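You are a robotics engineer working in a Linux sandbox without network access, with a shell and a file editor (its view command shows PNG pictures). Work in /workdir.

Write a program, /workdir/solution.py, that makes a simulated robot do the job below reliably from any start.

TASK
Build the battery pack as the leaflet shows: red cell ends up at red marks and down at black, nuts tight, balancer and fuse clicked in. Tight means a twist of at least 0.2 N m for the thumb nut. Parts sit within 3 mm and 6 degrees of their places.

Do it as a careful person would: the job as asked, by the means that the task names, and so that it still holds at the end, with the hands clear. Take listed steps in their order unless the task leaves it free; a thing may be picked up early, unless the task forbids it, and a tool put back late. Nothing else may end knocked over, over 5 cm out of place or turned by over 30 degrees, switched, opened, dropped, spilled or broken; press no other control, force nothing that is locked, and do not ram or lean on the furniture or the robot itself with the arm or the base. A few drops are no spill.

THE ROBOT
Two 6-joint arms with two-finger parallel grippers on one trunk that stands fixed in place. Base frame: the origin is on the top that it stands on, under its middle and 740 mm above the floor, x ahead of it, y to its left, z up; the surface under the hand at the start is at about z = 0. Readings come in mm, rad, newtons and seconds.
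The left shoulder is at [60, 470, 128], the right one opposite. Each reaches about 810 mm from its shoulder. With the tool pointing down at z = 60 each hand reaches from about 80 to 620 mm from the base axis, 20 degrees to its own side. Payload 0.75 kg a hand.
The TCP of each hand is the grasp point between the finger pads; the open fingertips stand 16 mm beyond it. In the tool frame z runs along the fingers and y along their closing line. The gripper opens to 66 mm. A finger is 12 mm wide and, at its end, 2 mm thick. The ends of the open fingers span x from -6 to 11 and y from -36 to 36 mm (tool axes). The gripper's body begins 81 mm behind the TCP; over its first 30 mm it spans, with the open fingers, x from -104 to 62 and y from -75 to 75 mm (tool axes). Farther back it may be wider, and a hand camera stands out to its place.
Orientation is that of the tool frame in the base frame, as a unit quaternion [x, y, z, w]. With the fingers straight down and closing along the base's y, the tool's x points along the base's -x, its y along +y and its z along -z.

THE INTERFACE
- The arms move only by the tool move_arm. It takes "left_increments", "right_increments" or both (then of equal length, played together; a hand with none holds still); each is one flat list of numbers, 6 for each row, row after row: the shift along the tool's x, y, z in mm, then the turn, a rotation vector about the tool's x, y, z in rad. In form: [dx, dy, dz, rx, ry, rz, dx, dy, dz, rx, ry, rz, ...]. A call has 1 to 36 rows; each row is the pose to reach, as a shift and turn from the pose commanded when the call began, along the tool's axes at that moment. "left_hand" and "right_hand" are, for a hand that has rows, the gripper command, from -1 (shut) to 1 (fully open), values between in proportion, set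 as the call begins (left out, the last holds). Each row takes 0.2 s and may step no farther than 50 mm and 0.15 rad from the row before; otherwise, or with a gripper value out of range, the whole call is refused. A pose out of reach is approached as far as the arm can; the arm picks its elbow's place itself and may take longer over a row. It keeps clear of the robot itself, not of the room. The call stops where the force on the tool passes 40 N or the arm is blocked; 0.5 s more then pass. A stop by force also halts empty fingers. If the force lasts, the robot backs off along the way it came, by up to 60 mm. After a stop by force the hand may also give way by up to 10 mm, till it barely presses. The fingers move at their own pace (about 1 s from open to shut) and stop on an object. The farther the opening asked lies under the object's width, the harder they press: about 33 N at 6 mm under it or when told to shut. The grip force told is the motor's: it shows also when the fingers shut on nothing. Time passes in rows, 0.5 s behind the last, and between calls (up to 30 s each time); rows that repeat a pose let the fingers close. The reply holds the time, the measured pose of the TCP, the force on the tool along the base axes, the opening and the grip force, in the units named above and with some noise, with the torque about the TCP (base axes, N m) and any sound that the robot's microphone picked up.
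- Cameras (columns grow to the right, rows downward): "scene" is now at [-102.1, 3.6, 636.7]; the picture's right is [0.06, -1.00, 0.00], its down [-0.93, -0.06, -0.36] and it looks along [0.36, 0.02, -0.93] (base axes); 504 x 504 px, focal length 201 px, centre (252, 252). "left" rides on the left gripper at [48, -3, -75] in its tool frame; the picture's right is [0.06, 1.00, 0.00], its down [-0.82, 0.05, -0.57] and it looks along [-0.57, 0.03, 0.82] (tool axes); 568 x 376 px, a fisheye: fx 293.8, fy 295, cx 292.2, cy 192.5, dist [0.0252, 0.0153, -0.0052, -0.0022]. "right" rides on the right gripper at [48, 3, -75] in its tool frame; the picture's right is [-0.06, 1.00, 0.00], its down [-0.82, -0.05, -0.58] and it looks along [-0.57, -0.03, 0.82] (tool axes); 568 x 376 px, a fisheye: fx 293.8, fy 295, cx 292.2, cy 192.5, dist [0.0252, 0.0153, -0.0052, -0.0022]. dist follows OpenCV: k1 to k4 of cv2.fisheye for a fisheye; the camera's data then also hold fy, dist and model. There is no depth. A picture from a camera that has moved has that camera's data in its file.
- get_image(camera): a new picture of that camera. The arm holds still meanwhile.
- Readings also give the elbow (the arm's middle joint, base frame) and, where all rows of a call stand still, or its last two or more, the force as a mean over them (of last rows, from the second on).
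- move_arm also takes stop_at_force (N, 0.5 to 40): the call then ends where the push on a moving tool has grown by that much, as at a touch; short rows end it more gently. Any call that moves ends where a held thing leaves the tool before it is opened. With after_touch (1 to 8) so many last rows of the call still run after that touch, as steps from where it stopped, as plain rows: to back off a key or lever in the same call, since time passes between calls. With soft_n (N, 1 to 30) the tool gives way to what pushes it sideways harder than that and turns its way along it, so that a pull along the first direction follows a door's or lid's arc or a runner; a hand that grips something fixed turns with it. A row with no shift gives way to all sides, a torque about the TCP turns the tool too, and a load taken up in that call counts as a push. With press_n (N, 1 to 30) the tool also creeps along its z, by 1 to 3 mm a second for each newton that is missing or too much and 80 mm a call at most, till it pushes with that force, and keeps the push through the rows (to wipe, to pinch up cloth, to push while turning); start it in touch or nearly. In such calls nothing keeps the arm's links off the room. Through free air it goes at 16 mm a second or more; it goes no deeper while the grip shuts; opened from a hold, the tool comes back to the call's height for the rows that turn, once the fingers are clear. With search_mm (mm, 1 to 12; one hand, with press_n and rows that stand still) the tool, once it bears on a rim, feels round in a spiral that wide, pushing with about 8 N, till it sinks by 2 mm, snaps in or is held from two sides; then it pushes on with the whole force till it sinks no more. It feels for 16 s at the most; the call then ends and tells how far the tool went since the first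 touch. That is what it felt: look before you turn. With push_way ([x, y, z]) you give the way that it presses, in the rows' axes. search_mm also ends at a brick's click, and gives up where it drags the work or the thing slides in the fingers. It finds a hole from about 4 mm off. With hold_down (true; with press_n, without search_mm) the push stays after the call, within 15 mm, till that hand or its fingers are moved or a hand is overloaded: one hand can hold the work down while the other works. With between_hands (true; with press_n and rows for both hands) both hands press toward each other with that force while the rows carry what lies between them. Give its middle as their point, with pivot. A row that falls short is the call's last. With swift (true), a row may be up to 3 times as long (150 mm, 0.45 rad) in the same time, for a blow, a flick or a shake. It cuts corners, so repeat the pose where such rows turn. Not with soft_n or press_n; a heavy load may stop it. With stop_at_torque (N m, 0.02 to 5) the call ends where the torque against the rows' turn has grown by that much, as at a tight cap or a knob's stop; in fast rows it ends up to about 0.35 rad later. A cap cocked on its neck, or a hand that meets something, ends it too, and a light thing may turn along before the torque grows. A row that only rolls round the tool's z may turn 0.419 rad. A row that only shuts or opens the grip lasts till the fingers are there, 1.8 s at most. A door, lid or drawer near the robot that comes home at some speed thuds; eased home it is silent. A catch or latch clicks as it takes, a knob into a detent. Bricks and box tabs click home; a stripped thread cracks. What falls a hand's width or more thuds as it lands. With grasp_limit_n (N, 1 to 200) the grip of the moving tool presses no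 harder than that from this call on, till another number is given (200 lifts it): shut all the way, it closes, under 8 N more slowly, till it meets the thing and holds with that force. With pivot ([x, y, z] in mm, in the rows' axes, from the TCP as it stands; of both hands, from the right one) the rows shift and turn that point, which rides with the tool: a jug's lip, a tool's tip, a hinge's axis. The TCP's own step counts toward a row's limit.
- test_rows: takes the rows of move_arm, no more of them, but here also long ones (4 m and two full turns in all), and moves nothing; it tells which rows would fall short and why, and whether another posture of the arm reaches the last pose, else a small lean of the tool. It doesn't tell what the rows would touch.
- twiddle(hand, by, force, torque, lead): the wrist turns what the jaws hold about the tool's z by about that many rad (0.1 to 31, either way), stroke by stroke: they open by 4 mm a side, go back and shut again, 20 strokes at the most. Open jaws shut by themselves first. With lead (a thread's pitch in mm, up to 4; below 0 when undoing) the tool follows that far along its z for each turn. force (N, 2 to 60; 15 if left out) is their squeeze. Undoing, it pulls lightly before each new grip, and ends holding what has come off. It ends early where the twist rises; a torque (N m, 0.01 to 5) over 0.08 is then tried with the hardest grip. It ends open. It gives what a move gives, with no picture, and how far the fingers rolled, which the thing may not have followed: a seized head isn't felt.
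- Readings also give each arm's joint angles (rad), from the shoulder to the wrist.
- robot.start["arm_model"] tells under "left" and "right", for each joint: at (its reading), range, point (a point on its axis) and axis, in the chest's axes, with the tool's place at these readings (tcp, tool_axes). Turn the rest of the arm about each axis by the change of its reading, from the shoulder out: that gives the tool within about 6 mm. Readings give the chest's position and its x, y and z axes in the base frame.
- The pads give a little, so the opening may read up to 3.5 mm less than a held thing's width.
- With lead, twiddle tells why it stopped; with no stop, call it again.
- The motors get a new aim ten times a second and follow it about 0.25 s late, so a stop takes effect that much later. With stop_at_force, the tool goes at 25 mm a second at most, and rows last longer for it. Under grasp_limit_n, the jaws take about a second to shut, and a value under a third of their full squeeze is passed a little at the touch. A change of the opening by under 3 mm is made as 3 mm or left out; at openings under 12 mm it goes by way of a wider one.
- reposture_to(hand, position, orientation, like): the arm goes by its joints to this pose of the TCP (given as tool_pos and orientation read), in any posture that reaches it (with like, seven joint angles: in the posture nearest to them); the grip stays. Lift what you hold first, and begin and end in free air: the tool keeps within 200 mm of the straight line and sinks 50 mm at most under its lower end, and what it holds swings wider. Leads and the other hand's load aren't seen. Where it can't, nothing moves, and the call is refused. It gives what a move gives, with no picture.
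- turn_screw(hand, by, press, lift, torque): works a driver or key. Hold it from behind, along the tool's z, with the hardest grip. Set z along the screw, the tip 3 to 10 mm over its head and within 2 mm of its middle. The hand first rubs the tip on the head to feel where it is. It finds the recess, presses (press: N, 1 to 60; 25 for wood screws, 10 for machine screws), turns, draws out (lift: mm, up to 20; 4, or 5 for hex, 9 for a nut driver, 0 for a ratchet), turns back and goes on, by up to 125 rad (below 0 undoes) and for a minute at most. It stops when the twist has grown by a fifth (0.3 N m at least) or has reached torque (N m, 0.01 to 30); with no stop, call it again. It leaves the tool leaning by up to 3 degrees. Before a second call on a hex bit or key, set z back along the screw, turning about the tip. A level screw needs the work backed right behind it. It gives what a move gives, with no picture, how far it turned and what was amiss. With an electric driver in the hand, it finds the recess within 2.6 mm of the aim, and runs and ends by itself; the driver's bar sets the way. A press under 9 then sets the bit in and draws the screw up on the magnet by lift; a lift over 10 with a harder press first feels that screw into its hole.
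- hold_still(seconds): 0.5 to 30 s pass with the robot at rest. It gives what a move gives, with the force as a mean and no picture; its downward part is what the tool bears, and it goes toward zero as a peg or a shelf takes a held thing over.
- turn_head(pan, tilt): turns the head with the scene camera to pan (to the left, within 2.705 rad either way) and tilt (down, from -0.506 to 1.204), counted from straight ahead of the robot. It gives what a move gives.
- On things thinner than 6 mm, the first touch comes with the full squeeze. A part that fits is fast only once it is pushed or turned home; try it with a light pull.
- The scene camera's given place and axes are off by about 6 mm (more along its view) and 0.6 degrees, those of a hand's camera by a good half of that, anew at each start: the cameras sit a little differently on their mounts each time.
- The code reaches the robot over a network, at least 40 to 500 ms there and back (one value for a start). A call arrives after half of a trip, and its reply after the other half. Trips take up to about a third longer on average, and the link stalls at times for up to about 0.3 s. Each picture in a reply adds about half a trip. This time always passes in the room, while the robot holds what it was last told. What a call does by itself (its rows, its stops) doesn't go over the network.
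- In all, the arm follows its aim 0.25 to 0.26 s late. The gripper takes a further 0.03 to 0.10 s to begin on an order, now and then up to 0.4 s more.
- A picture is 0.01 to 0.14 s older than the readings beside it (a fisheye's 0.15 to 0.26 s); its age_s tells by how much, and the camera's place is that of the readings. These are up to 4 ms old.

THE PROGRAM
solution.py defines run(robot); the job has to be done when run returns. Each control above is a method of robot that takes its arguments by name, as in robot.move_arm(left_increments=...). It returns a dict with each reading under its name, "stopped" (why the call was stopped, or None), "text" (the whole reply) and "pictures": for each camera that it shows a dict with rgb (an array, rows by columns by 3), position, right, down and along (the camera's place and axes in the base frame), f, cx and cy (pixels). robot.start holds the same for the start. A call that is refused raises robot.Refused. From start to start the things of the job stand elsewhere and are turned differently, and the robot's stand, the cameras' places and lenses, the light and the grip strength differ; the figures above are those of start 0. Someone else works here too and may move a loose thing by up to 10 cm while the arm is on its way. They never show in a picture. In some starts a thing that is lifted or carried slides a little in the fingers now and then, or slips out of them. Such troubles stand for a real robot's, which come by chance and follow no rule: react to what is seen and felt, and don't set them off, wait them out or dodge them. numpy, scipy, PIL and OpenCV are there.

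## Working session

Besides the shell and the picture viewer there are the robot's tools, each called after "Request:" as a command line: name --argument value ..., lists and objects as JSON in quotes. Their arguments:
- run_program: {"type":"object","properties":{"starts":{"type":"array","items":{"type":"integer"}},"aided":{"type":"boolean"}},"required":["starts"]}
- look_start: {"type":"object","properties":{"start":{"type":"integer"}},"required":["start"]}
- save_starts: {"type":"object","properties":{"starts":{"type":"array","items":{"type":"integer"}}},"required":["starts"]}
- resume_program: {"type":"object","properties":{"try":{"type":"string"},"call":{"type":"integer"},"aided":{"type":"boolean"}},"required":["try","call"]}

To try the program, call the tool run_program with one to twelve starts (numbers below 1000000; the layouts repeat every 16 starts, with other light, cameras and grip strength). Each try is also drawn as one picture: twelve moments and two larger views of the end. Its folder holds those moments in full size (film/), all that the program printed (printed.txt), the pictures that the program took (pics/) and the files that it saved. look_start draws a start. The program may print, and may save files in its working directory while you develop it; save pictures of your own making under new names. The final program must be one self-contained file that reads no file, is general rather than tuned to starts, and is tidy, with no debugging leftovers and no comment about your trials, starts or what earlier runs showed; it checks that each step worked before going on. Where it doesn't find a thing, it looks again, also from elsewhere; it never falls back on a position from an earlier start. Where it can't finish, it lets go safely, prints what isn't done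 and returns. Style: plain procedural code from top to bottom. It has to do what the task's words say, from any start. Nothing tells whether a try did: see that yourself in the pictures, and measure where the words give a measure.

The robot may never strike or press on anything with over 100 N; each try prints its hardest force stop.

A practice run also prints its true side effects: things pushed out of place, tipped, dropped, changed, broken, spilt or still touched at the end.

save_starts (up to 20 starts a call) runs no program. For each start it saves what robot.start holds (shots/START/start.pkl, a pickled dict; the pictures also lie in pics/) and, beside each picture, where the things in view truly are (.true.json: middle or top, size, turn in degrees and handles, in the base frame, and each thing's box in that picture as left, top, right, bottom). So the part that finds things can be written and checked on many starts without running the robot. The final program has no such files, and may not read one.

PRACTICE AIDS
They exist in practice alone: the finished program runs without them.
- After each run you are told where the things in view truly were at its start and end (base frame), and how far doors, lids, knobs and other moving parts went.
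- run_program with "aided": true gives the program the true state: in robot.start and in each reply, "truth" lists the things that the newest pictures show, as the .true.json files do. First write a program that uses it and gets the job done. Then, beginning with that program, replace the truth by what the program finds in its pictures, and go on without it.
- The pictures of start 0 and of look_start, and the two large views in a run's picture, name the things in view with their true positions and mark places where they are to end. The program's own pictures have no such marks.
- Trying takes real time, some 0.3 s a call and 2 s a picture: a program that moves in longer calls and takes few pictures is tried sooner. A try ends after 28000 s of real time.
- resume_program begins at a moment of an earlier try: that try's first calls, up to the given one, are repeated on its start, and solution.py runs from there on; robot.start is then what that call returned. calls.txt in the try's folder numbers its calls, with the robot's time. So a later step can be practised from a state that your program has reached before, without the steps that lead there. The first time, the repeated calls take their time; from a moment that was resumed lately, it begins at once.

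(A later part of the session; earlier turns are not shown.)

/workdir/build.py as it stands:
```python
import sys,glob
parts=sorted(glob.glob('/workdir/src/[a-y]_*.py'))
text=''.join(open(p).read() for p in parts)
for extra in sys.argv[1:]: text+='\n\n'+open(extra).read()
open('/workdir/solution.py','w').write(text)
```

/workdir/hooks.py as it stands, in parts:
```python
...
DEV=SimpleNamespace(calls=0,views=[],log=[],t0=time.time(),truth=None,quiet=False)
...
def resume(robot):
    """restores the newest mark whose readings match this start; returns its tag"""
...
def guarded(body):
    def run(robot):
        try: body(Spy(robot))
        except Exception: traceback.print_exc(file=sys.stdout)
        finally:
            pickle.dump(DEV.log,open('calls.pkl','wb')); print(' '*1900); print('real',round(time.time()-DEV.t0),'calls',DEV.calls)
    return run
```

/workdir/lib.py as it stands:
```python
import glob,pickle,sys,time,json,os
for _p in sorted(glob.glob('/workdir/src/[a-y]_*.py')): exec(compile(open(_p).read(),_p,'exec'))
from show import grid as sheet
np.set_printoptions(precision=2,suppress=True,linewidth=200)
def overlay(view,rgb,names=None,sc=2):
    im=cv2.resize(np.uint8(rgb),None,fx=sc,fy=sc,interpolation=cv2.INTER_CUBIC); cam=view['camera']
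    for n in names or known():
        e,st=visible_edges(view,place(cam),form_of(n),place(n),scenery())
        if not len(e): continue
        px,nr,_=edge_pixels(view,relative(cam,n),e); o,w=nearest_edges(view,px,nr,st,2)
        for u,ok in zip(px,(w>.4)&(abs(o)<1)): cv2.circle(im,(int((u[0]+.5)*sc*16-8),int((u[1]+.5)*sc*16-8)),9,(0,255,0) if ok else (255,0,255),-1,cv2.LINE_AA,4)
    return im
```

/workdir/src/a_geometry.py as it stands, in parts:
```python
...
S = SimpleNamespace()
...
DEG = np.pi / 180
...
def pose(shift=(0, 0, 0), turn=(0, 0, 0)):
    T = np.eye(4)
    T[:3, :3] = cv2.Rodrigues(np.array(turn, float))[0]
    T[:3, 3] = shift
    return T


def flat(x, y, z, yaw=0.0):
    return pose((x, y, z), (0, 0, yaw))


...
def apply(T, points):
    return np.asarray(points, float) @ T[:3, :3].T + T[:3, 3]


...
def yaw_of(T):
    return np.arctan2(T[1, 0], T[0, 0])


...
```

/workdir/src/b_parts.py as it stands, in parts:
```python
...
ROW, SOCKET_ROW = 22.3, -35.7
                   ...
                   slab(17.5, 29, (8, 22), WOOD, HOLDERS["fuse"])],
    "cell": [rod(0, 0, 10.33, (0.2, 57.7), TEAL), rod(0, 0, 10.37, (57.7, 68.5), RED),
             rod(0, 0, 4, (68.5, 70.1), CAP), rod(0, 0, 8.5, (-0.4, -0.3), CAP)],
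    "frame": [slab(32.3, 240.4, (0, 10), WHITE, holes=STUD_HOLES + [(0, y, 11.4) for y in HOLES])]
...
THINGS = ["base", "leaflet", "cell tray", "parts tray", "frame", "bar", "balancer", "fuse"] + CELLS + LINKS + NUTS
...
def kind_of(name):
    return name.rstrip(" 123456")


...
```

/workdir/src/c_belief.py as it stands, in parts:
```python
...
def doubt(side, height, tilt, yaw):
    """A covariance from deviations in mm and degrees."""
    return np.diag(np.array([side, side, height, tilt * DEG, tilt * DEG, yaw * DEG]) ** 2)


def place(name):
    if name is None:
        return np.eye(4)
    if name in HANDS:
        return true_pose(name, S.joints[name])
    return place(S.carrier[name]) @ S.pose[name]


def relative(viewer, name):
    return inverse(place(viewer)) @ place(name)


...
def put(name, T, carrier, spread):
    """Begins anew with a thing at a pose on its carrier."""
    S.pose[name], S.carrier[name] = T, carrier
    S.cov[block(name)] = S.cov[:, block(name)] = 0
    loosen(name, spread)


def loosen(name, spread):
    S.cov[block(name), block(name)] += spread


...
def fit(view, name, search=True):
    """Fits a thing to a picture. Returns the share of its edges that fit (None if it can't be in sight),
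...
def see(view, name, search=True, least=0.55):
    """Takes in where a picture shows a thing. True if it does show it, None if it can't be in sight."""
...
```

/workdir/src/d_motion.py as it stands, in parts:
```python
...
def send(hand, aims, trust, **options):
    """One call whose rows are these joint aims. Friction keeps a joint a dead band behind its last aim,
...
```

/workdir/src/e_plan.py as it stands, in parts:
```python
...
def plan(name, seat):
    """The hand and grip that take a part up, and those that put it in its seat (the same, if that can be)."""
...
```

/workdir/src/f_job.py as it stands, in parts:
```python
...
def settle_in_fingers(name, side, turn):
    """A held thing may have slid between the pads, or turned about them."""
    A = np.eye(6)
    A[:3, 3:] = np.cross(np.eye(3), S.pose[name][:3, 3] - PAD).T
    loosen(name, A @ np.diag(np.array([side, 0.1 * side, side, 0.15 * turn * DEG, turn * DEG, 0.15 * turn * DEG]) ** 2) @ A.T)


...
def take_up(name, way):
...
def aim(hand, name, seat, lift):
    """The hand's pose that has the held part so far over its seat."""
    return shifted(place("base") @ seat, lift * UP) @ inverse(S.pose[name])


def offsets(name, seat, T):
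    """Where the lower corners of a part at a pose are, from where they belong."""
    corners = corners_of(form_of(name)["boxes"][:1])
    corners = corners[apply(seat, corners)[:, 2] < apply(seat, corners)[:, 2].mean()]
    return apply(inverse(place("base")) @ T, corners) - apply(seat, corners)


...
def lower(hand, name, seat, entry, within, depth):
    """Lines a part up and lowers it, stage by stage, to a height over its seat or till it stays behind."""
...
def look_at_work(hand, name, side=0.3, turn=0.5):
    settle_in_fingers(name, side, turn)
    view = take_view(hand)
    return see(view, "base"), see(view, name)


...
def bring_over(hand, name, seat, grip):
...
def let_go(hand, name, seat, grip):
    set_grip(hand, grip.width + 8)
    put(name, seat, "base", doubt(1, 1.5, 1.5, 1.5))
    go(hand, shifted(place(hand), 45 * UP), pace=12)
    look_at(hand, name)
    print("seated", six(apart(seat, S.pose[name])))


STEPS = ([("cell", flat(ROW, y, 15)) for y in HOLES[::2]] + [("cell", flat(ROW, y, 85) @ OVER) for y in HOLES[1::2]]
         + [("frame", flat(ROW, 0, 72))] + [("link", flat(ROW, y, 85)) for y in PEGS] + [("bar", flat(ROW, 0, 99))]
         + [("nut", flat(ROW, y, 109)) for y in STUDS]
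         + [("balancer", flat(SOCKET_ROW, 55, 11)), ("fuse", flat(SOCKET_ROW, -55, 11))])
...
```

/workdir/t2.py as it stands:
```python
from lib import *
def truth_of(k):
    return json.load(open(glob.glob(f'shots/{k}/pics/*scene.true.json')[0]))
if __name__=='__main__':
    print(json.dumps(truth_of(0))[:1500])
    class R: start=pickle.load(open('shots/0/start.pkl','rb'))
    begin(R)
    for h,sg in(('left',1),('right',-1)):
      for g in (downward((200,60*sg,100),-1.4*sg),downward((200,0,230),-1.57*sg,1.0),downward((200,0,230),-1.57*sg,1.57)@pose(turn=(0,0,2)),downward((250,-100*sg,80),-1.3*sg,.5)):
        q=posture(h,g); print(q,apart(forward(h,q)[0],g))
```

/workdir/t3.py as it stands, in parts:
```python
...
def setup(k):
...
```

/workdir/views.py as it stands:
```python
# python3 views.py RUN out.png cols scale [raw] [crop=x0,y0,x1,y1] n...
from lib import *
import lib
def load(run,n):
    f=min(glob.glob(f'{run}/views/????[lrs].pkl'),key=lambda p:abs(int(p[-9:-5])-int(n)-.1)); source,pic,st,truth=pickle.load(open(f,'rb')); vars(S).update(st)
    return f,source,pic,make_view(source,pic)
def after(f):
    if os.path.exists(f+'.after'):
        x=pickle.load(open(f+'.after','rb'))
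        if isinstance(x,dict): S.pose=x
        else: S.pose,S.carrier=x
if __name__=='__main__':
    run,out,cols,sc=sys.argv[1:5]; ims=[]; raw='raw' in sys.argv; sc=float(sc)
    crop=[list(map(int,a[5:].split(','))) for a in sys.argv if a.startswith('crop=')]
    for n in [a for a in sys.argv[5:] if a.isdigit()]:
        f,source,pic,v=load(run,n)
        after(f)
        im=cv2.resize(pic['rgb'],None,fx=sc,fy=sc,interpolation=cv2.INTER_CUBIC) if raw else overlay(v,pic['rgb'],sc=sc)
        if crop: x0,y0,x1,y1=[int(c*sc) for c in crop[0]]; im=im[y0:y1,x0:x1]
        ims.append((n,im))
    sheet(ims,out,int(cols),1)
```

View /workdir/v/a.png

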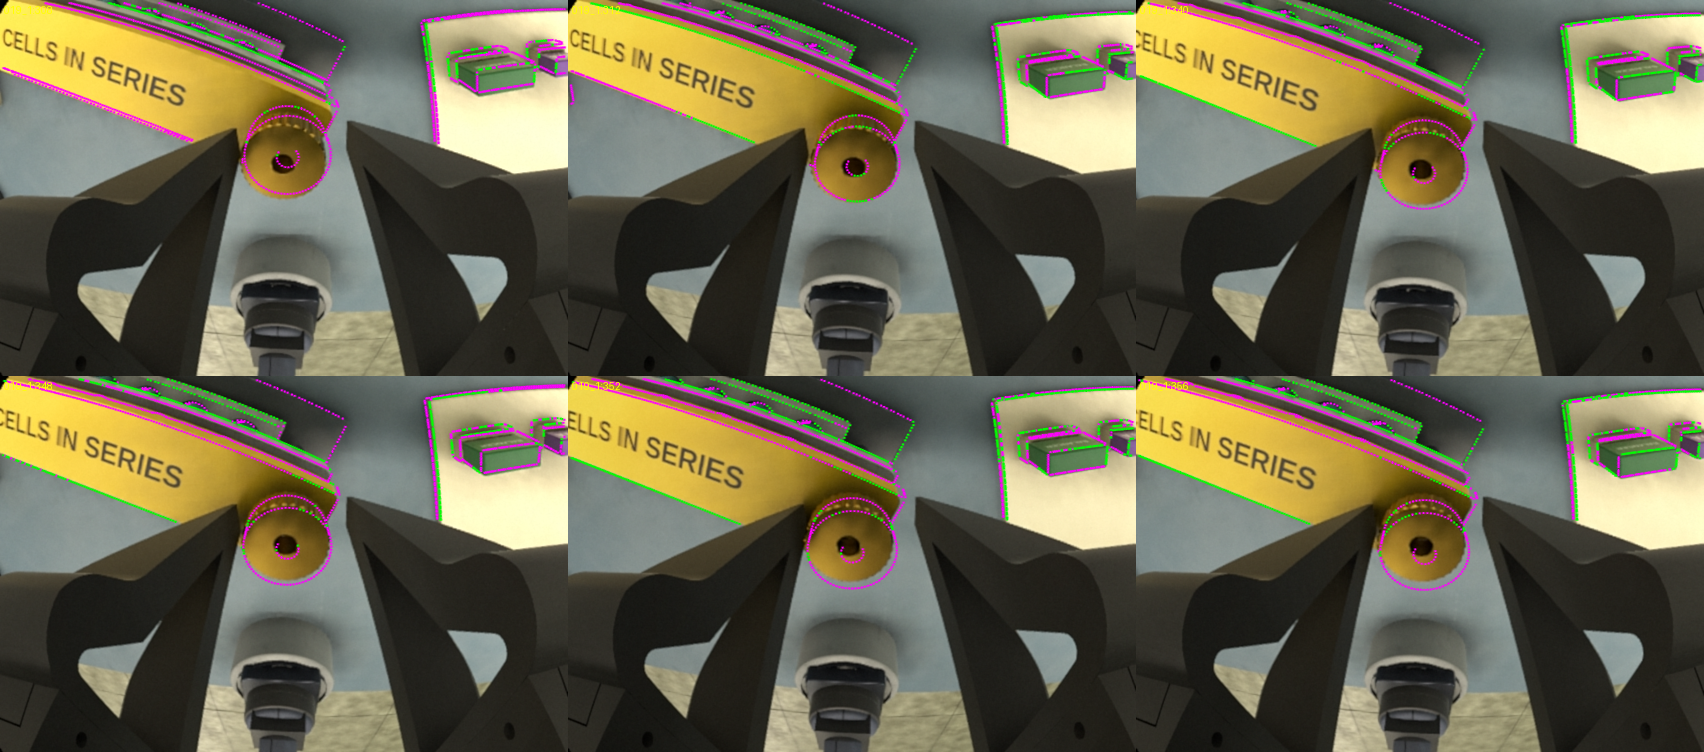

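```bash
cd /workdir; export OMP_NUM_THREADS=1; cat > t8.py <<'E'
from t3 import *
for k in range(16):
    setup(k); B=place('base'); d=lambda h,p:round(np.hypot(*(p-S.arm[h].points[1])[:2]))
    sh=lambda p:(d('left',p),d('right',p))
    print(k,'base',B[:2,3].round(),round(yaw_of(B)/DEG),'bal',place('balancer')[:2,3].round(),round(yaw_of(place('balancer'))/DEG),sh(place('balancer')[:3,3]),'seat',sh(apply(B,(SOCKET_ROW,55,0))),'fuse',sh(apply(B,(SOCKET_ROW,-55,0))),'studs',sh(apply(B,(ROW,108,0))),sh(apply(B,(ROW,-108,0))))
print(S.arm['left'].points, [np.linalg.norm(S.arm['left'].points[i+1]-S.arm['left'].points[i]) for i in range(5)],np.linalg.norm(S.arm['left'].points[4]-S.arm['left'].points[2]))
E
python3 t8.py
```

```text
0 base [205.  45.] 2 bal [ 228. -173.] 0 (665, 341) seat (387, 579) fuse (494, 472) studs (356, 645) (559, 442)
1 base [225. 102.] -23 bal [ 223. -135.] 18 (627, 372) seat (340, 655) fuse (419, 547) studs (359, 701) (497, 485)
2 base [206.  56.] 1 bal [ 275. -189.] -13 (693, 354) seat (376, 591) fuse (483, 483) studs (348, 656) (549, 452)
3 base [170. 107.] -5 bal [ 252. -159.] 19 (658, 365) seat (315, 640) fuse (421, 530) studs (294, 697) (488, 483)
4 base [174.  16.] -8 bal [ 197. -183.] 21 (667, 318) seat (404, 552) fuse (509, 442) studs (381, 609) (577, 395)
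5 base [202.  16.] 7 bal [ 293. -182.] 5 (692, 370) seat (416, 545) fuse (525, 442) studs (376, 615) (586, 421)
6 base [203.  95.] -3 bal [ 229. -137.] 9 (630, 374) seat (337, 632) fuse (441, 523) studs (318, 693) (510, 483)
7 base [209.  47.] 14 bal [ 245. -179.] -8 (675, 345) seat (391, 571) fuse (501, 473) studs (345, 644) (558, 462)
8 base [222. -15.] 3 bal [ 279. -228.] 4 (732, 326) seat (449, 523) fuse (557, 419) studs (416, 592) (622, 397)
9 base [215.  12.] -2 bal [ 222. -212.] 29 (701, 304) seat (420, 551) fuse (525, 444) studs (395, 616) (593, 411)
10 base [214.  51.] 0 bal [ 294. -156.] -9 (668, 392) seat (383, 588) fuse (489, 481) studs (358, 653) (556, 449)
11 base [178.   1.] -4 bal [ 259. -233.] 15 (731, 309) seat (421, 535) fuse (528, 426) studs (392, 596) (594, 385)
12 base [191. -33.] 5 bal [ 262. -261.] 7 (759, 291) seat (461, 497) fuse (570, 392) studs (419, 565) (630, 369)
13 base [205.  64.] -1 bal [ 253. -137.] -6 (637, 385) seat (367, 600) fuse (473, 492) studs (343, 663) (540, 457)
14 base [203. -28.] 9 bal [ 262. -248.] 6 (746, 300) seat (460, 501) fuse (570, 399) studs (415, 572) (628, 384)
15 base [185.  16.] 9 bal [ 278. -251.] 12 (753, 309) seat (413, 541) fuse (523, 437) studs (368, 610) (581, 416)
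[[ 59.81 470.02  79.9 ]
 [ 59.81 470.02 127.9 ]
 [194.29 269.98 316.2 ]
 [299.75 113.02 381.4 ]
 [352.49  34.54 413.9 ]
 [351.09  36.54 309.2 ]] [np.float64(48.0), np.float64(305.8762319902271), np.float64(200.0230129792709), np.float64(99.97895493715865), np.float64(104.72845841008827)] 300.00193811530215
```

```bash
cd /workdir; export OMP_NUM_THREADS=1; cat > t9.py <<'E'
from views import *
ims=[]
for r,n,z in [(19,284,8),(19,286,8),(19,294,0),(19,299,0),(19,308,114.3),(19,313,113.7),(19,325,113),(19,337,112.4),(19,342,111.8),(19,347,111.1),(19,352,110.5),(19,357,109.9),(18,302,114),(18,304,113.4)]:
    f,source,pic,v=load(f'runs/0{r}_start1',n); after(f); cam=v['camera']
    if z>100:
        loosen('base',doubt(2,2,1,1)); see(v,'base',least=.4); loosen('bar',doubt(1,1,1,1)); see(v,'bar',least=.4)
        put('nut 1',flat(ROW,-108,112),'base',doubt(.3,3,.3,.1))
    s=fit(v,'nut 1')[0]; print(n,z,round(s,2),S.pose['nut 1'][:3,3],S.pose['bar'][:3,3],relative('right','nut 1')[:3,3])
    ims.append((n,overlay(v,pic['rgb'],['nut 1','bar'],3)[120:660,630:1110]))
sheet(ims[1:13],'v/a.png',4,1)
E
python3 t9.py
```

```text
284 8 0.75 [ 50.25 -45.21   8.17] [22.52 -0.38 97.93] [ 5.94  6.45 74.6 ]
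286 8 0.8 [ 50.29 -45.24   8.02] [22.52 -0.4  97.91] [ 1.63 -2.95 36.48]
294 0 0.82 [-1.69 -0.22 19.81] [22.51 -0.41 97.89] [-1.69 -0.22 19.81]
299 0 0.78 [-1.63 -0.23 20.03] [22.51 -0.41 97.89] [-1.63 -0.23 20.03]
308 114.3 0.44 [  22.24 -108.13  109.13] [23.16  1.42 98.47] [ 1.71 -2.22 15.59]
313 113.7 0.56 [  22.4  -107.95  111.58] [22.66  0.25 98.67] [-2.01 -1.91 18.65]
325 113 0.64 [  22.32 -108.14  111.67] [22.53  2.21 98.06] [-1.77 -2.24 17.21]
337 112.4 0.63 [  22.44 -108.12  109.43] [22.7   2.27 97.72] [-1.63 -3.64 16.25]
342 111.8 0.66 [  22.49 -108.07  109.24] [22.65  1.87 98.03] [-1.88 -2.19 17.09]
347 111.1 0.6 [  22.26 -108.22  108.93] [23.32  3.03 98.61] [-0.12 -1.52 15.  ]
352 110.5 0.65 [  22.44 -108.16  108.1 ] [22.65  2.61 97.92] [-1.62 -3.35 16.45]
357 109.9 0.58 [  22.49 -107.96  107.1 ] [23.08 -0.44 97.87] [-2.2  -2.07 17.14]
302 114 0.71 [  22.46 -107.91  109.22] [21.62 -0.13 96.96] [-1.86 -0.11 24.17]
304 113.4 0.8 [  22.55 -108.12  108.94] [21.85  0.   96.93] [-0.8  -0.23 23.8 ]
```

View /workdir/v/a.png

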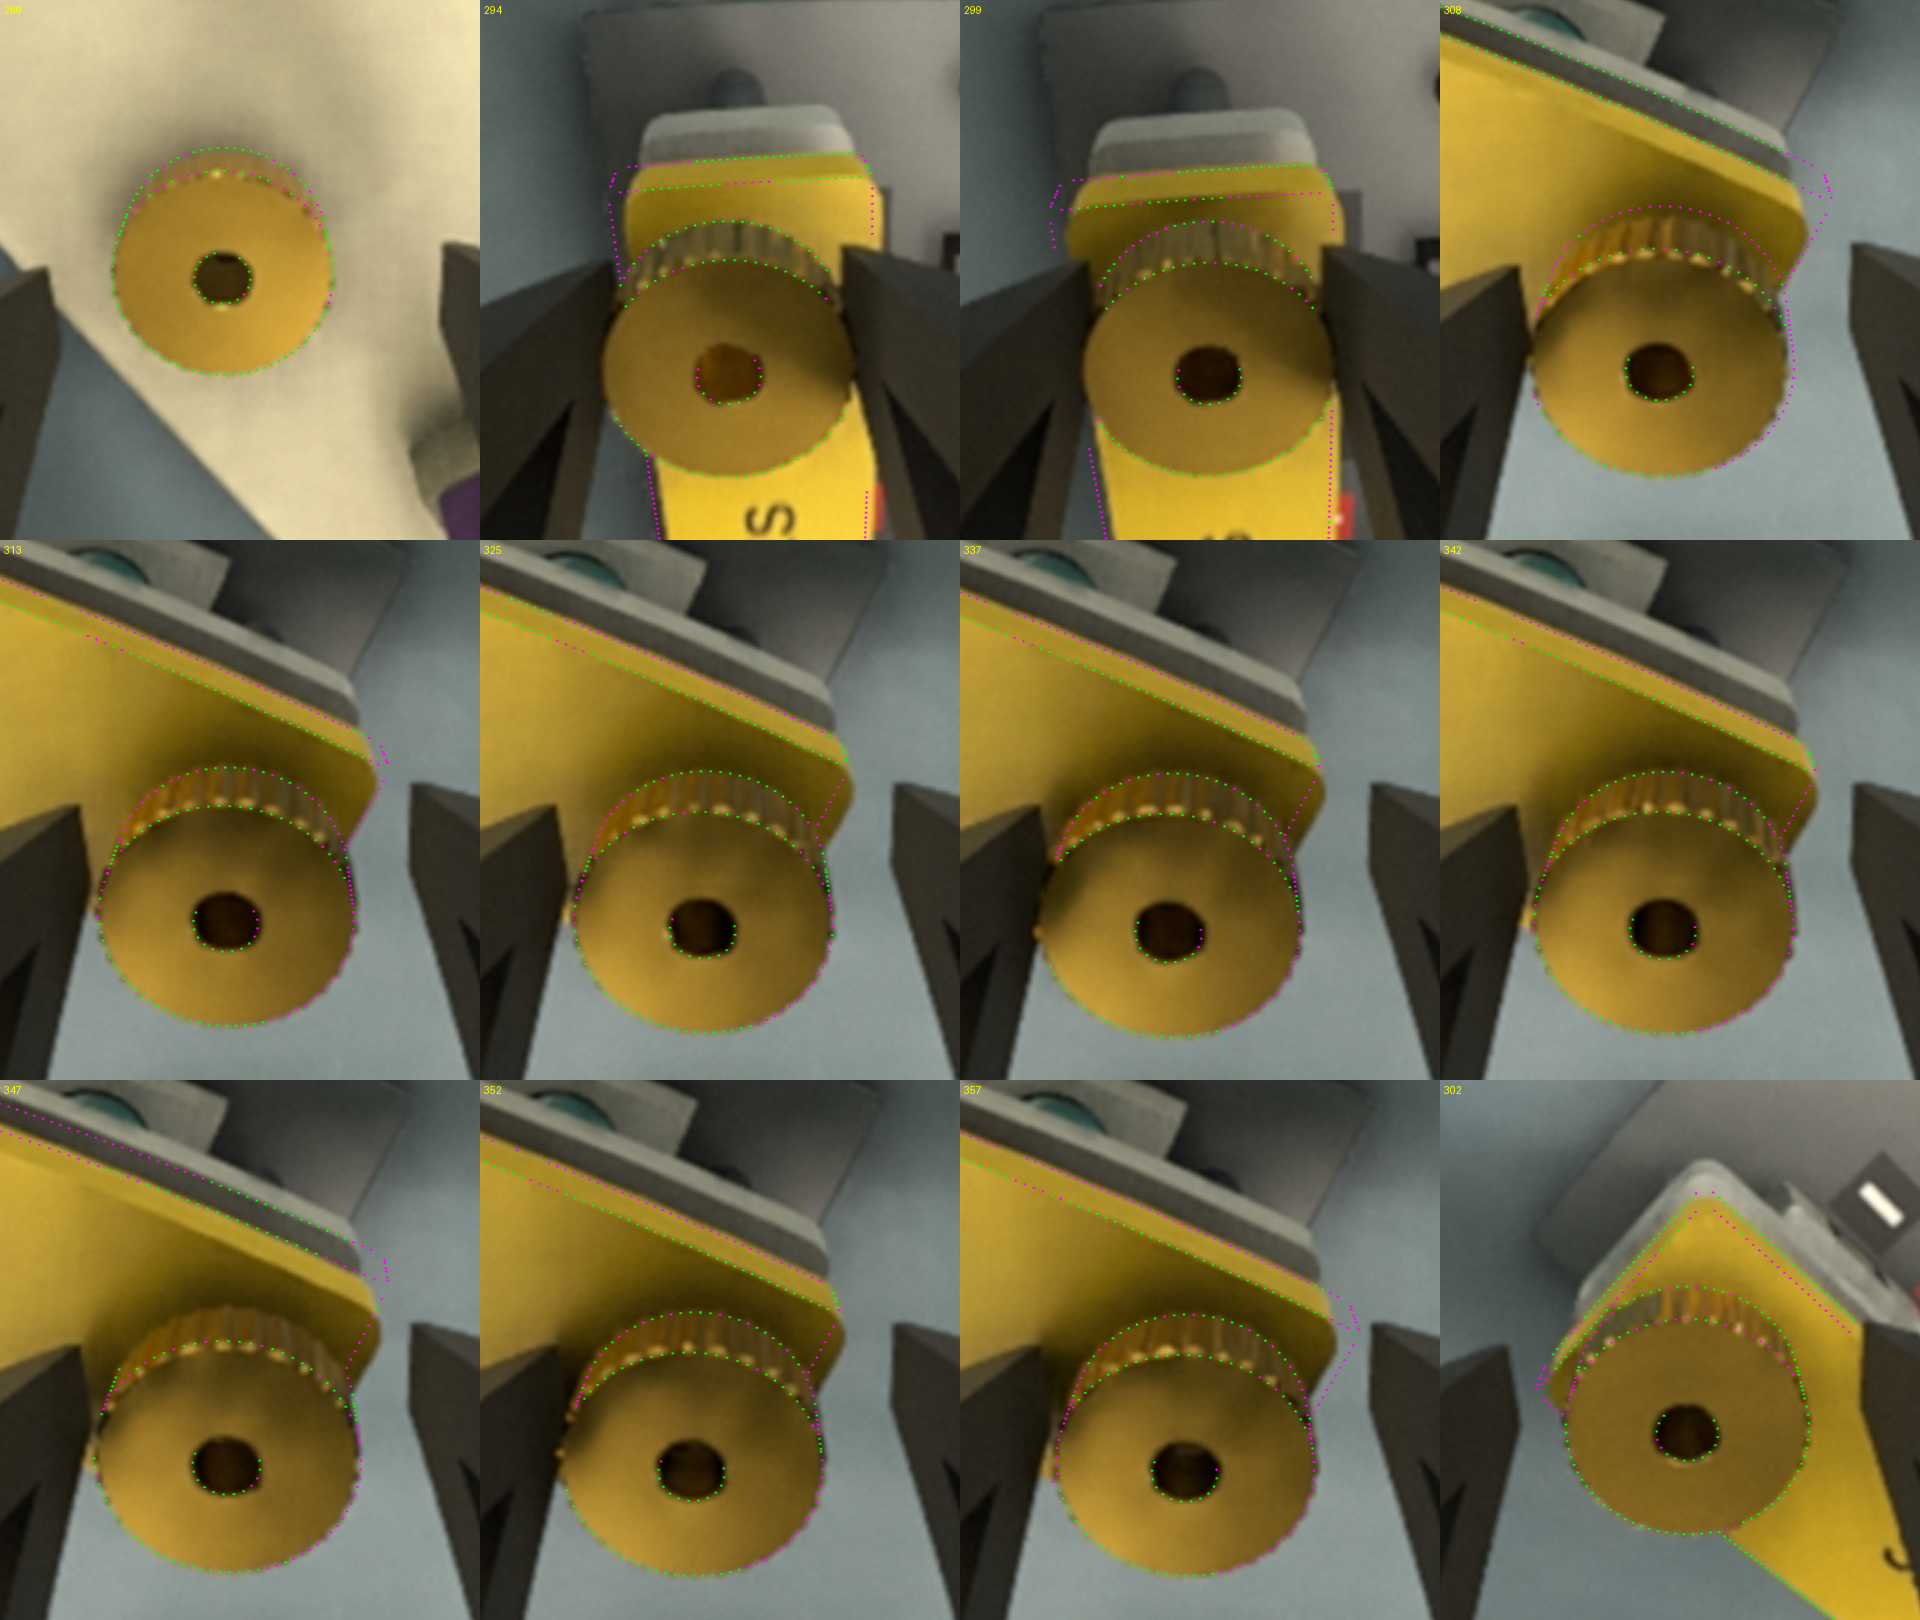

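```bash
cd /workdir; export OMP_NUM_THREADS=1; cat > t10.py <<'E'
from views import *
ims=[]; res={}
for run in sys.argv[1:]:
  for f in sorted(glob.glob(run+'/views/*[lr].pkl'))[2:]:
    source,pic,st,truth=pickle.load(open(f,'rb'))
    held=[c for c in THINGS if st['carrier'][c]==source and kind_of(c) in('link','cell')]
    if not held: continue
    f,source,pic,v=load(run,int(f[-9:-5])); c=held[0]; after(f); P=S.pose[c]; settle_in_fingers(c,.5,1)
    s=fit(v,c)[0] or 0; k=kind_of(c)+str(place(c)[2,2]>0); res.setdefault(k,[]).append(s)
    if s<0.62: ims.append((f'{run[-1]}:{f[-9:-5]} {s:.2f}',overlay(v,pic['rgb'],[c],2)[60:480,420:760]))
for k,v in res.items(): print(k,np.sort(v))
sheet(ims[::max(1,len(ims)//15)][:15],'v/a.png',5,1)
E
python3 t10.py runs/017_start{0,1,8}
```

```text
cellTrue [0.58 0.61 0.62 0.64 0.66 0.67 0.69 0.69 0.7  0.72 0.72 0.72 0.73 0.73 0.73 0.74 0.74 0.74 0.74 0.74 0.75 0.77 0.78 0.78 0.79 0.79 0.79 0.79 0.8  0.82 0.83 0.84 0.87]
cellFalse [0.35 0.39 0.43 0.43 0.45 0.46 0.48 0.51 0.52 0.53 0.57 0.59 0.59 0.63 0.65 0.65 0.66 0.68 0.69 0.7  0.7  0.71 0.72 0.72 0.73 0.75 0.76 0.76 0.78 0.79 0.8  0.8  0.82]
linkTrue [0.59 0.63 0.64 0.65 0.66 0.66 0.67 0.67 0.68 0.68 0.68 0.71 0.73 0.74 0.76 0.76 0.76 0.78 0.79 0.8  0.81 0.82 0.86 0.87 0.95 0.95 0.97]
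```

View /workdir/v/a.png

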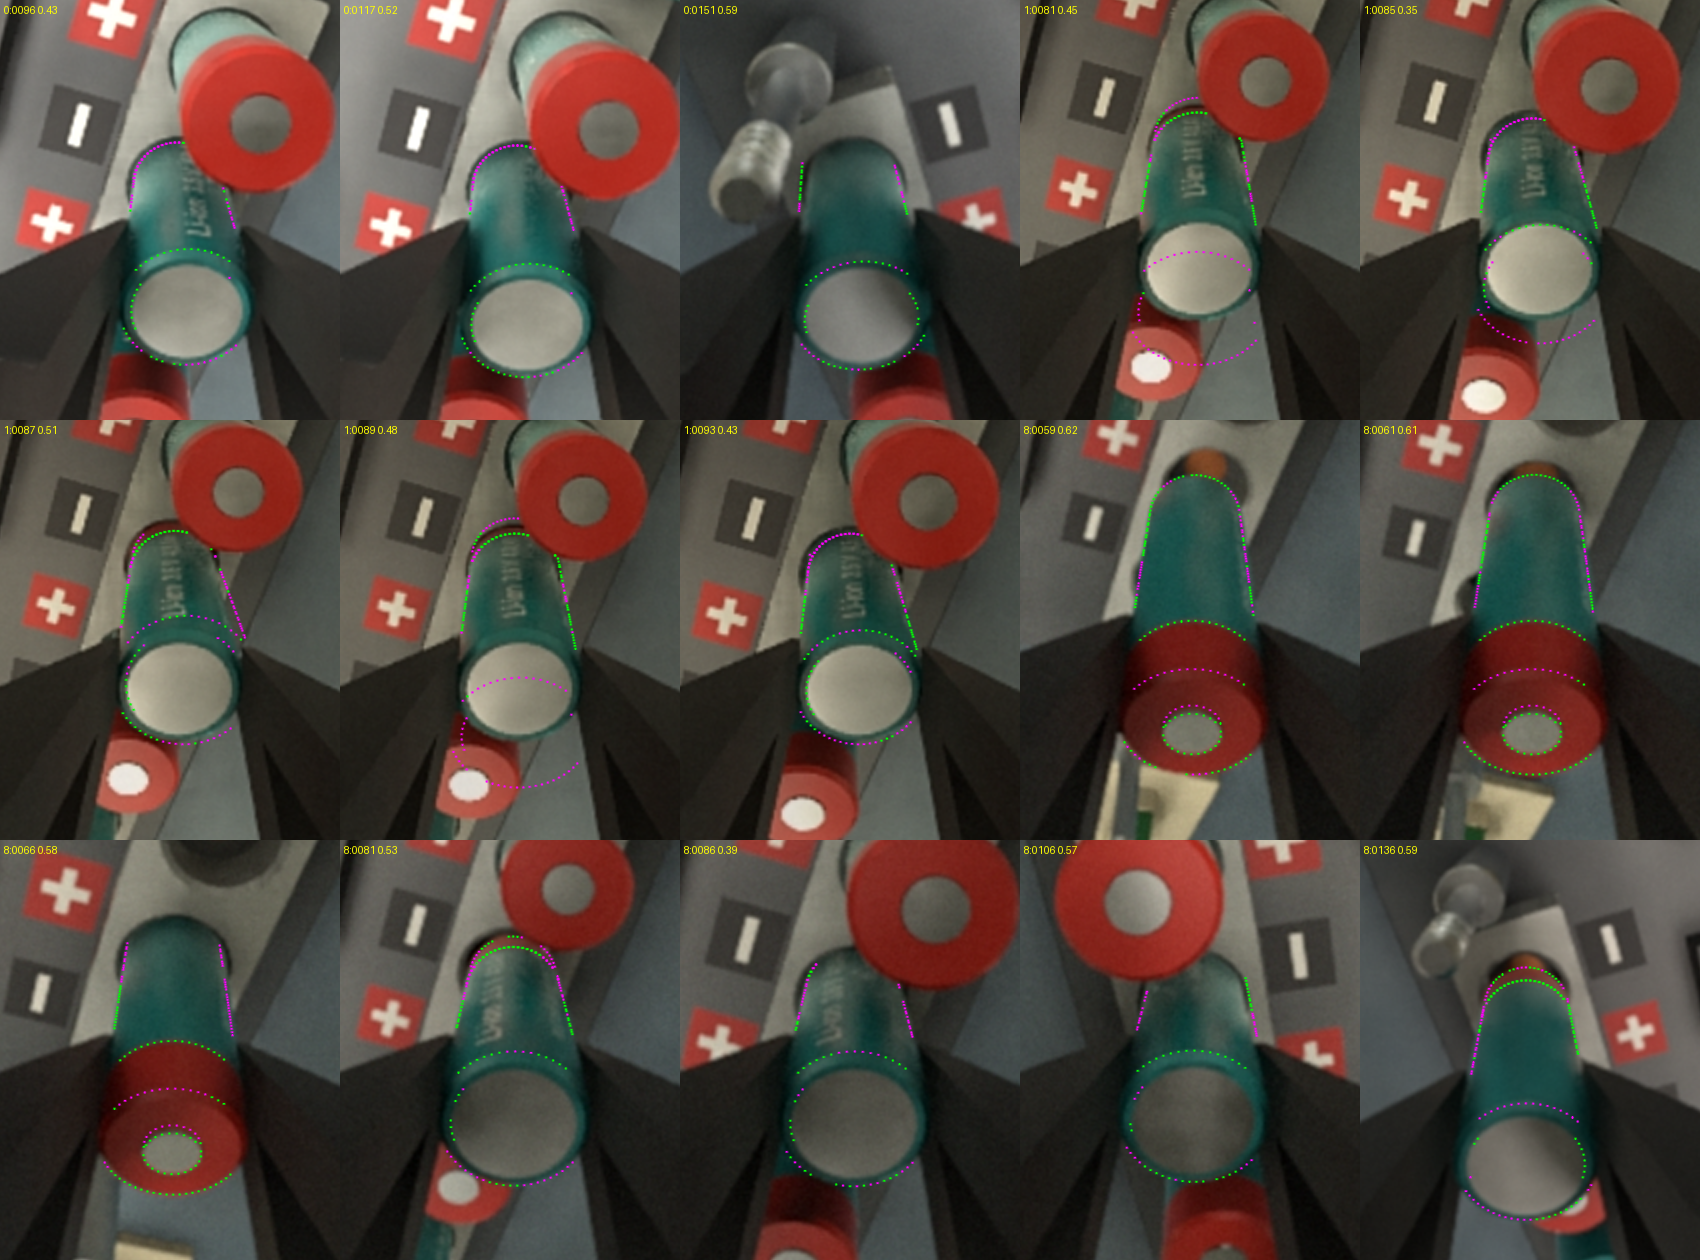

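```bash
cd /workdir; export OMP_NUM_THREADS=1; sed -i 's/rod(0, 0, 8.5, (-0.4, -0.3), CAP)/rod(0, 0, 8.4, (-0.31, -0.3), CAP)/; s/rod(0, 0, 10.33, (0.2, 57.7), TEAL), rod(0, 0, 10.37, (57.7, 68.5), RED)/rod(0, 0, 10.33, (0.2, 57.9), TEAL), rod(0, 0, 10.37, (57.9, 68.5), RED)/' src/b_parts.py; python3 t10.py runs/017_start{0,1,8}
```

```text
cellTrue [0.62 0.65 0.66 0.67 0.67 0.68 0.69 0.7  0.71 0.71 0.71 0.72 0.72 0.73 0.73 0.73 0.75 0.75 0.76 0.76 0.77 0.77 0.77 0.77 0.78 0.78 0.79 0.82 0.82 0.82 0.83 0.83 0.87]
cellFalse [0.27 0.39 0.39 0.4  0.41 0.47 0.53 0.56 0.56 0.57 0.59 0.6  0.65 0.65 0.67 0.67 0.67 0.69 0.7  0.7  0.71 0.73 0.75 0.76 0.77 0.77 0.78 0.79 0.79 0.8  0.8  0.81 0.83]
linkTrue [0.59 0.64 0.65 0.65 0.66 0.67 0.68 0.68 0.68 0.69 0.69 0.71 0.73 0.74 0.74 0.75 0.76 0.76 0.79 0.79 0.82 0.82 0.86 0.88 0.93 0.95 0.97]
```

View /workdir/v/a.png

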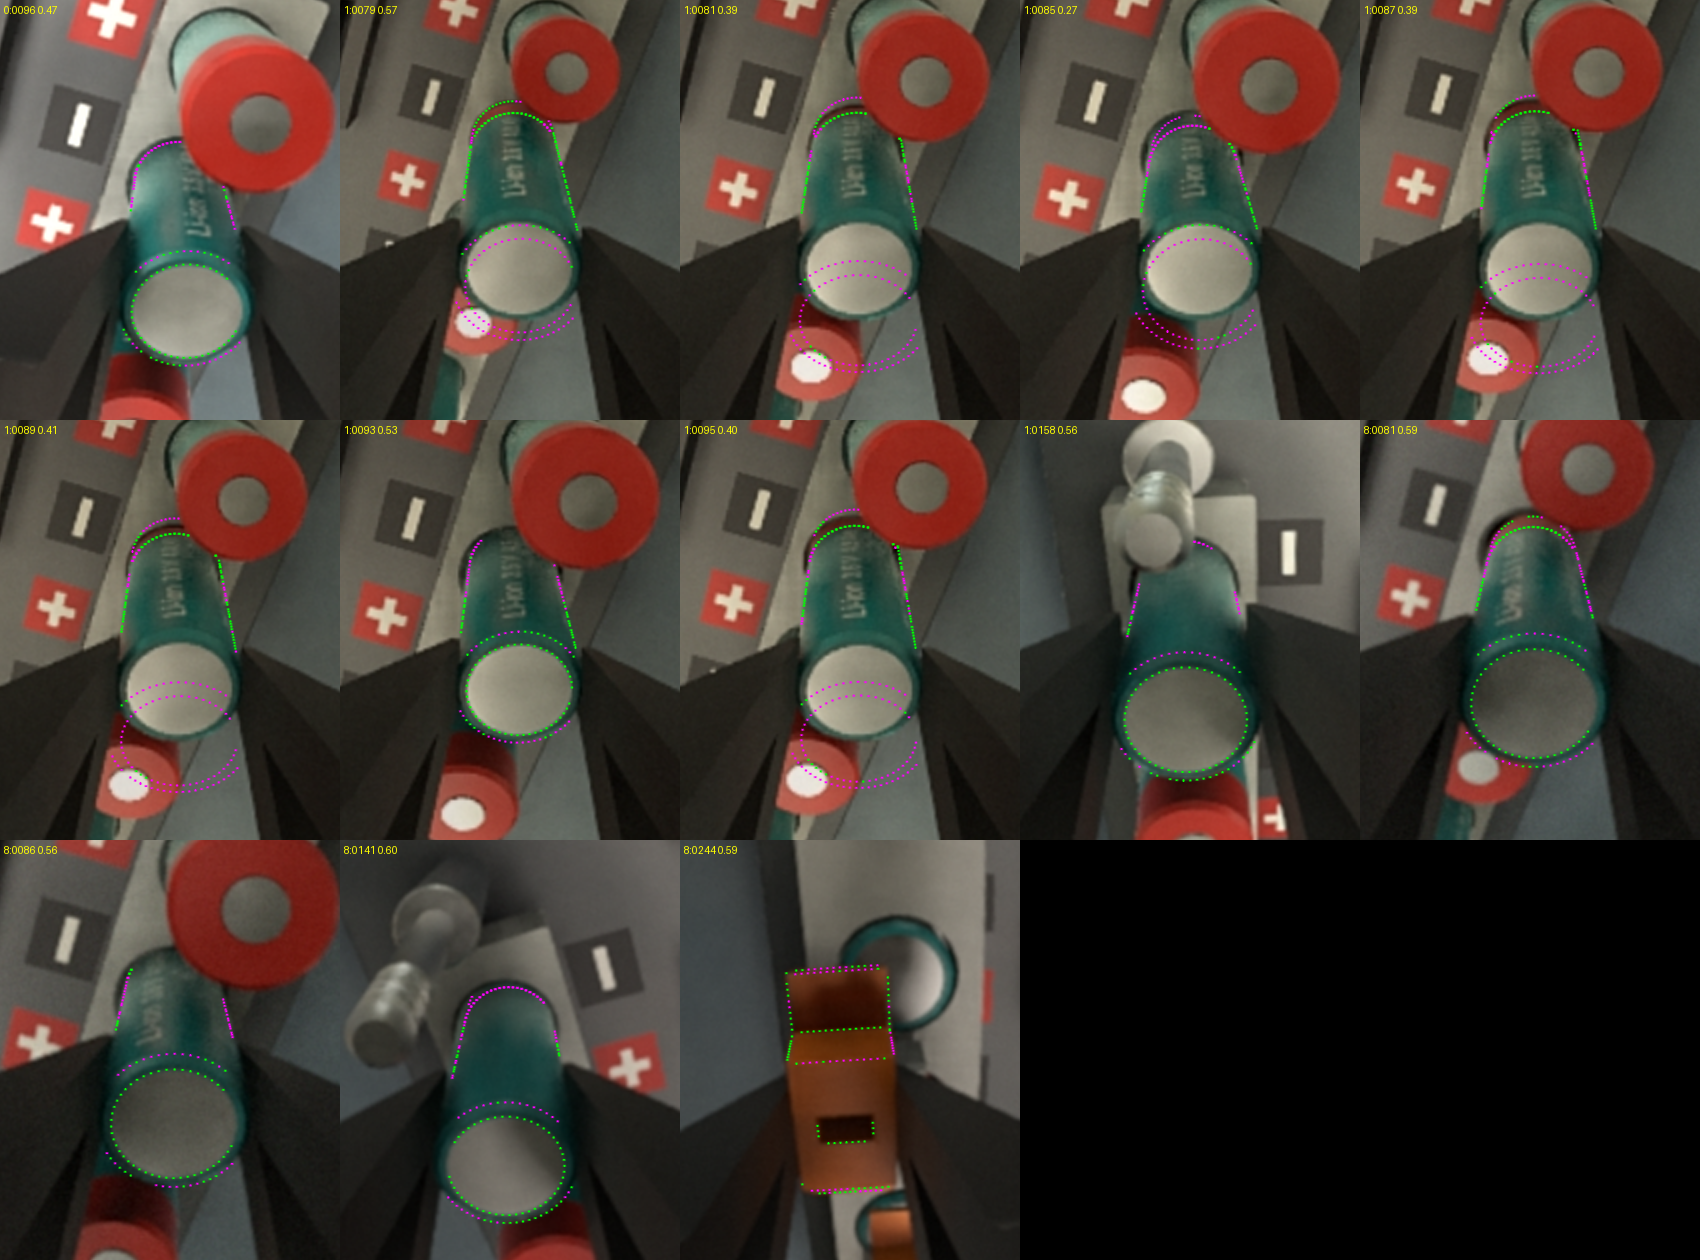

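```bash
cd /workdir; export OMP_NUM_THREADS=1; sed -i 's/rod(0, 0, 10.33, (0.2, 57.9), TEAL)/rod(0, 0, 10.33, (0.7, 57.9), TEAL)/' src/b_parts.py
cat > exp7.py <<'E'
def tell(kind):
    for t in DEV.truth or []:
        if t.get('name') in kind: print('  TRUE',t['name'],t['centre'],t['foot_top_z'],t['yaw'],t['tilt'],end=';')
    print()
def body(robot):
    resume(robot); T=['balancer module','fuse','pack base']
    for kind,seat in STEPS[-2:]:
        name=kind; a,b=plan(name,seat); h=a.hand; print('---',name,h,a.grip.width,a.grip.price)
        print(take_up(name,a)); tell(T)
        seat=bring_over(h,name,seat,b.grip)
        lower(h,name,seat,13,0.6,3)
        look_at_work(h,name,1,3); print('offsets',offsets(name,seat,place(name)).mean(0)); tell(T)
        for n in (3,8,15,25):
            send(h,[S.aim[h]]*15,0,press_n=n,push_way=(-place(h)[2,:3]).round(4).tolist())
            print([l for l in S.reply['text'].split('\n') if not l.startswith(('left' if h=='right' else 'right','chest','head'))],list(S.reply.keys())[-6:])
            look_at_work(h,name,1,3); print('offsets',offsets(name,seat,place(name)).mean(0)); tell(T)
        let_go(h,name,seat,b.grip); tell(T)
run=guarded(body)
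E
python3 build.py hooks.py exp7.py
```

```text
(no output)
```

Request:
resume_program --try "017_start1" --call 282 --aided true

```text
start 1: the program ran to its end; ended at 744 s after 63 calls; force stops 0; side effects: none; picture: runs/020_start1/film.png
truly, at the start (base frame, mm): pack base middle [225.0, 102.0, 58.0], turned -113.0 degrees; round cell middle [292.0, 347.0, 40.0], turned -103.0 degrees; round cell middle [250.0, 411.0, 40.0], turned -53.0 degrees; round cell middle [226.0, 309.0, 40.0], turned -3.0 degrees; round cell middle [281.0, 297.0, 40.0], turned 47.0 degrees; round cell middle [238.0, 360.0, 40.0], turned 97.0 degrees; round cell middle [304.0, 398.0, 40.0], turned 147.0 degrees; cell frame middle [89.0, 233.0, 12.0], turned -91.0 degrees; clamp bar middle [0.0, -180.0, 5.0], turned -72.0 degrees; cell link middle [148.0, -163.0, 15.0], turned -75.0 degrees; cell link middle [170.0, -231.0, 15.0], turned -71.0 degrees; cell link middle [193.0, -299.0, 15.0], turned -67.0 degrees; thumb nut middle [270.0, -246.0, 15.0], turned -72.0 degrees; thumb nut middle [251.0, -299.0, 15.0], turned -72.0 degrees; balancer module middle [223.0, -135.0, 30.0], turned -72.0 degrees; fuse middle [243.0, -195.0, 26.0], turned -72.0 degrees
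truly, at the end (base frame, mm): pack base middle [225.0, 102.0, 58.0], turned -113.0 degrees; round cell middle [251.0, 107.0, 50.0], turned -143.0 degrees; round cell middle [239.0, 80.0, 50.0], turned -138.0 degrees; round cell middle [275.0, 162.0, 50.0], turned -60.0 degrees; round cell middle [262.0, 134.0, 50.0], turned -9.0 degrees; round cell middle [227.0, 52.0, 50.0], turned 41.0 degrees; round cell middle [215.0, 25.0, 50.0], turned -94.0 degrees; cell frame middle [245.0, 94.0, 84.0], turned -113.0 degrees; clamp bar middle [244.0, 94.0, 104.0], turned -113.0 degrees; cell link middle [268.0, 148.0, 92.0], turned -113.0 degrees; cell link middle [221.0, 39.0, 92.0], turned -114.0 degrees; balancer module middle [213.0, 167.0, 34.0], turned -113.0 degrees; fuse middle [170.0, 66.0, 29.0], turned -113.0 degrees; cell carrier middle [264.0, 354.0, 12.0], turned -103.0 degrees; pack parts board middle [208.0, -218.0, 11.0], turned -72.0 degrees; leaflet middle [477.0, 110.0, 133.0], turned -83.0 degrees
right_hand': -0.3939393939393939} t=741.3 p=[168.9, 70.5, 41.6] F=[-0.5, -0.2, 0.1] gap=20.0  
   [344] move r r5  t=743.2 p=[167.3, 69.4, 52.4] F=[1.1, 1.9, -5.8] gap=20.0  
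   <345> right offsets [ 0.2 -0.2 -0.1 -1.4  1.2  1.2]
   <345> base: 0.84  step [-0.5 -0.2 -0.1 -0.   0.1  0.1] (0.2s)
   <345> fuse: 0.61  step [-0.7  0.8 -0.2  0.3  0.1  1.8] (0.4s)
seated [-0.7  0.8 -0.2  0.3  0.1  1.8]
  TRUE pack base [225.0, 102.0, 58.0] [0.0, 116.0] -113.0 0;  TRUE balancer module [213.0, 167.0, 34.0] [14.0, 53.0] -113.0 0;  TRUE fuse [170.0, 66.0, 29.0] [14.0, 45.0] -113.0 0;
                                                                                                                                                                                                                                                                                                                                                                                                                                                                                                                                                                                                                                                                                                                                                                                                                                                                                                                                                                                                                                                                                                                                                                                                                                                                                                                                                                                                                                                                                                                                                                                                                                                                                                                                                                                                                                                                                                                                                                            
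real 336 calls 345
```

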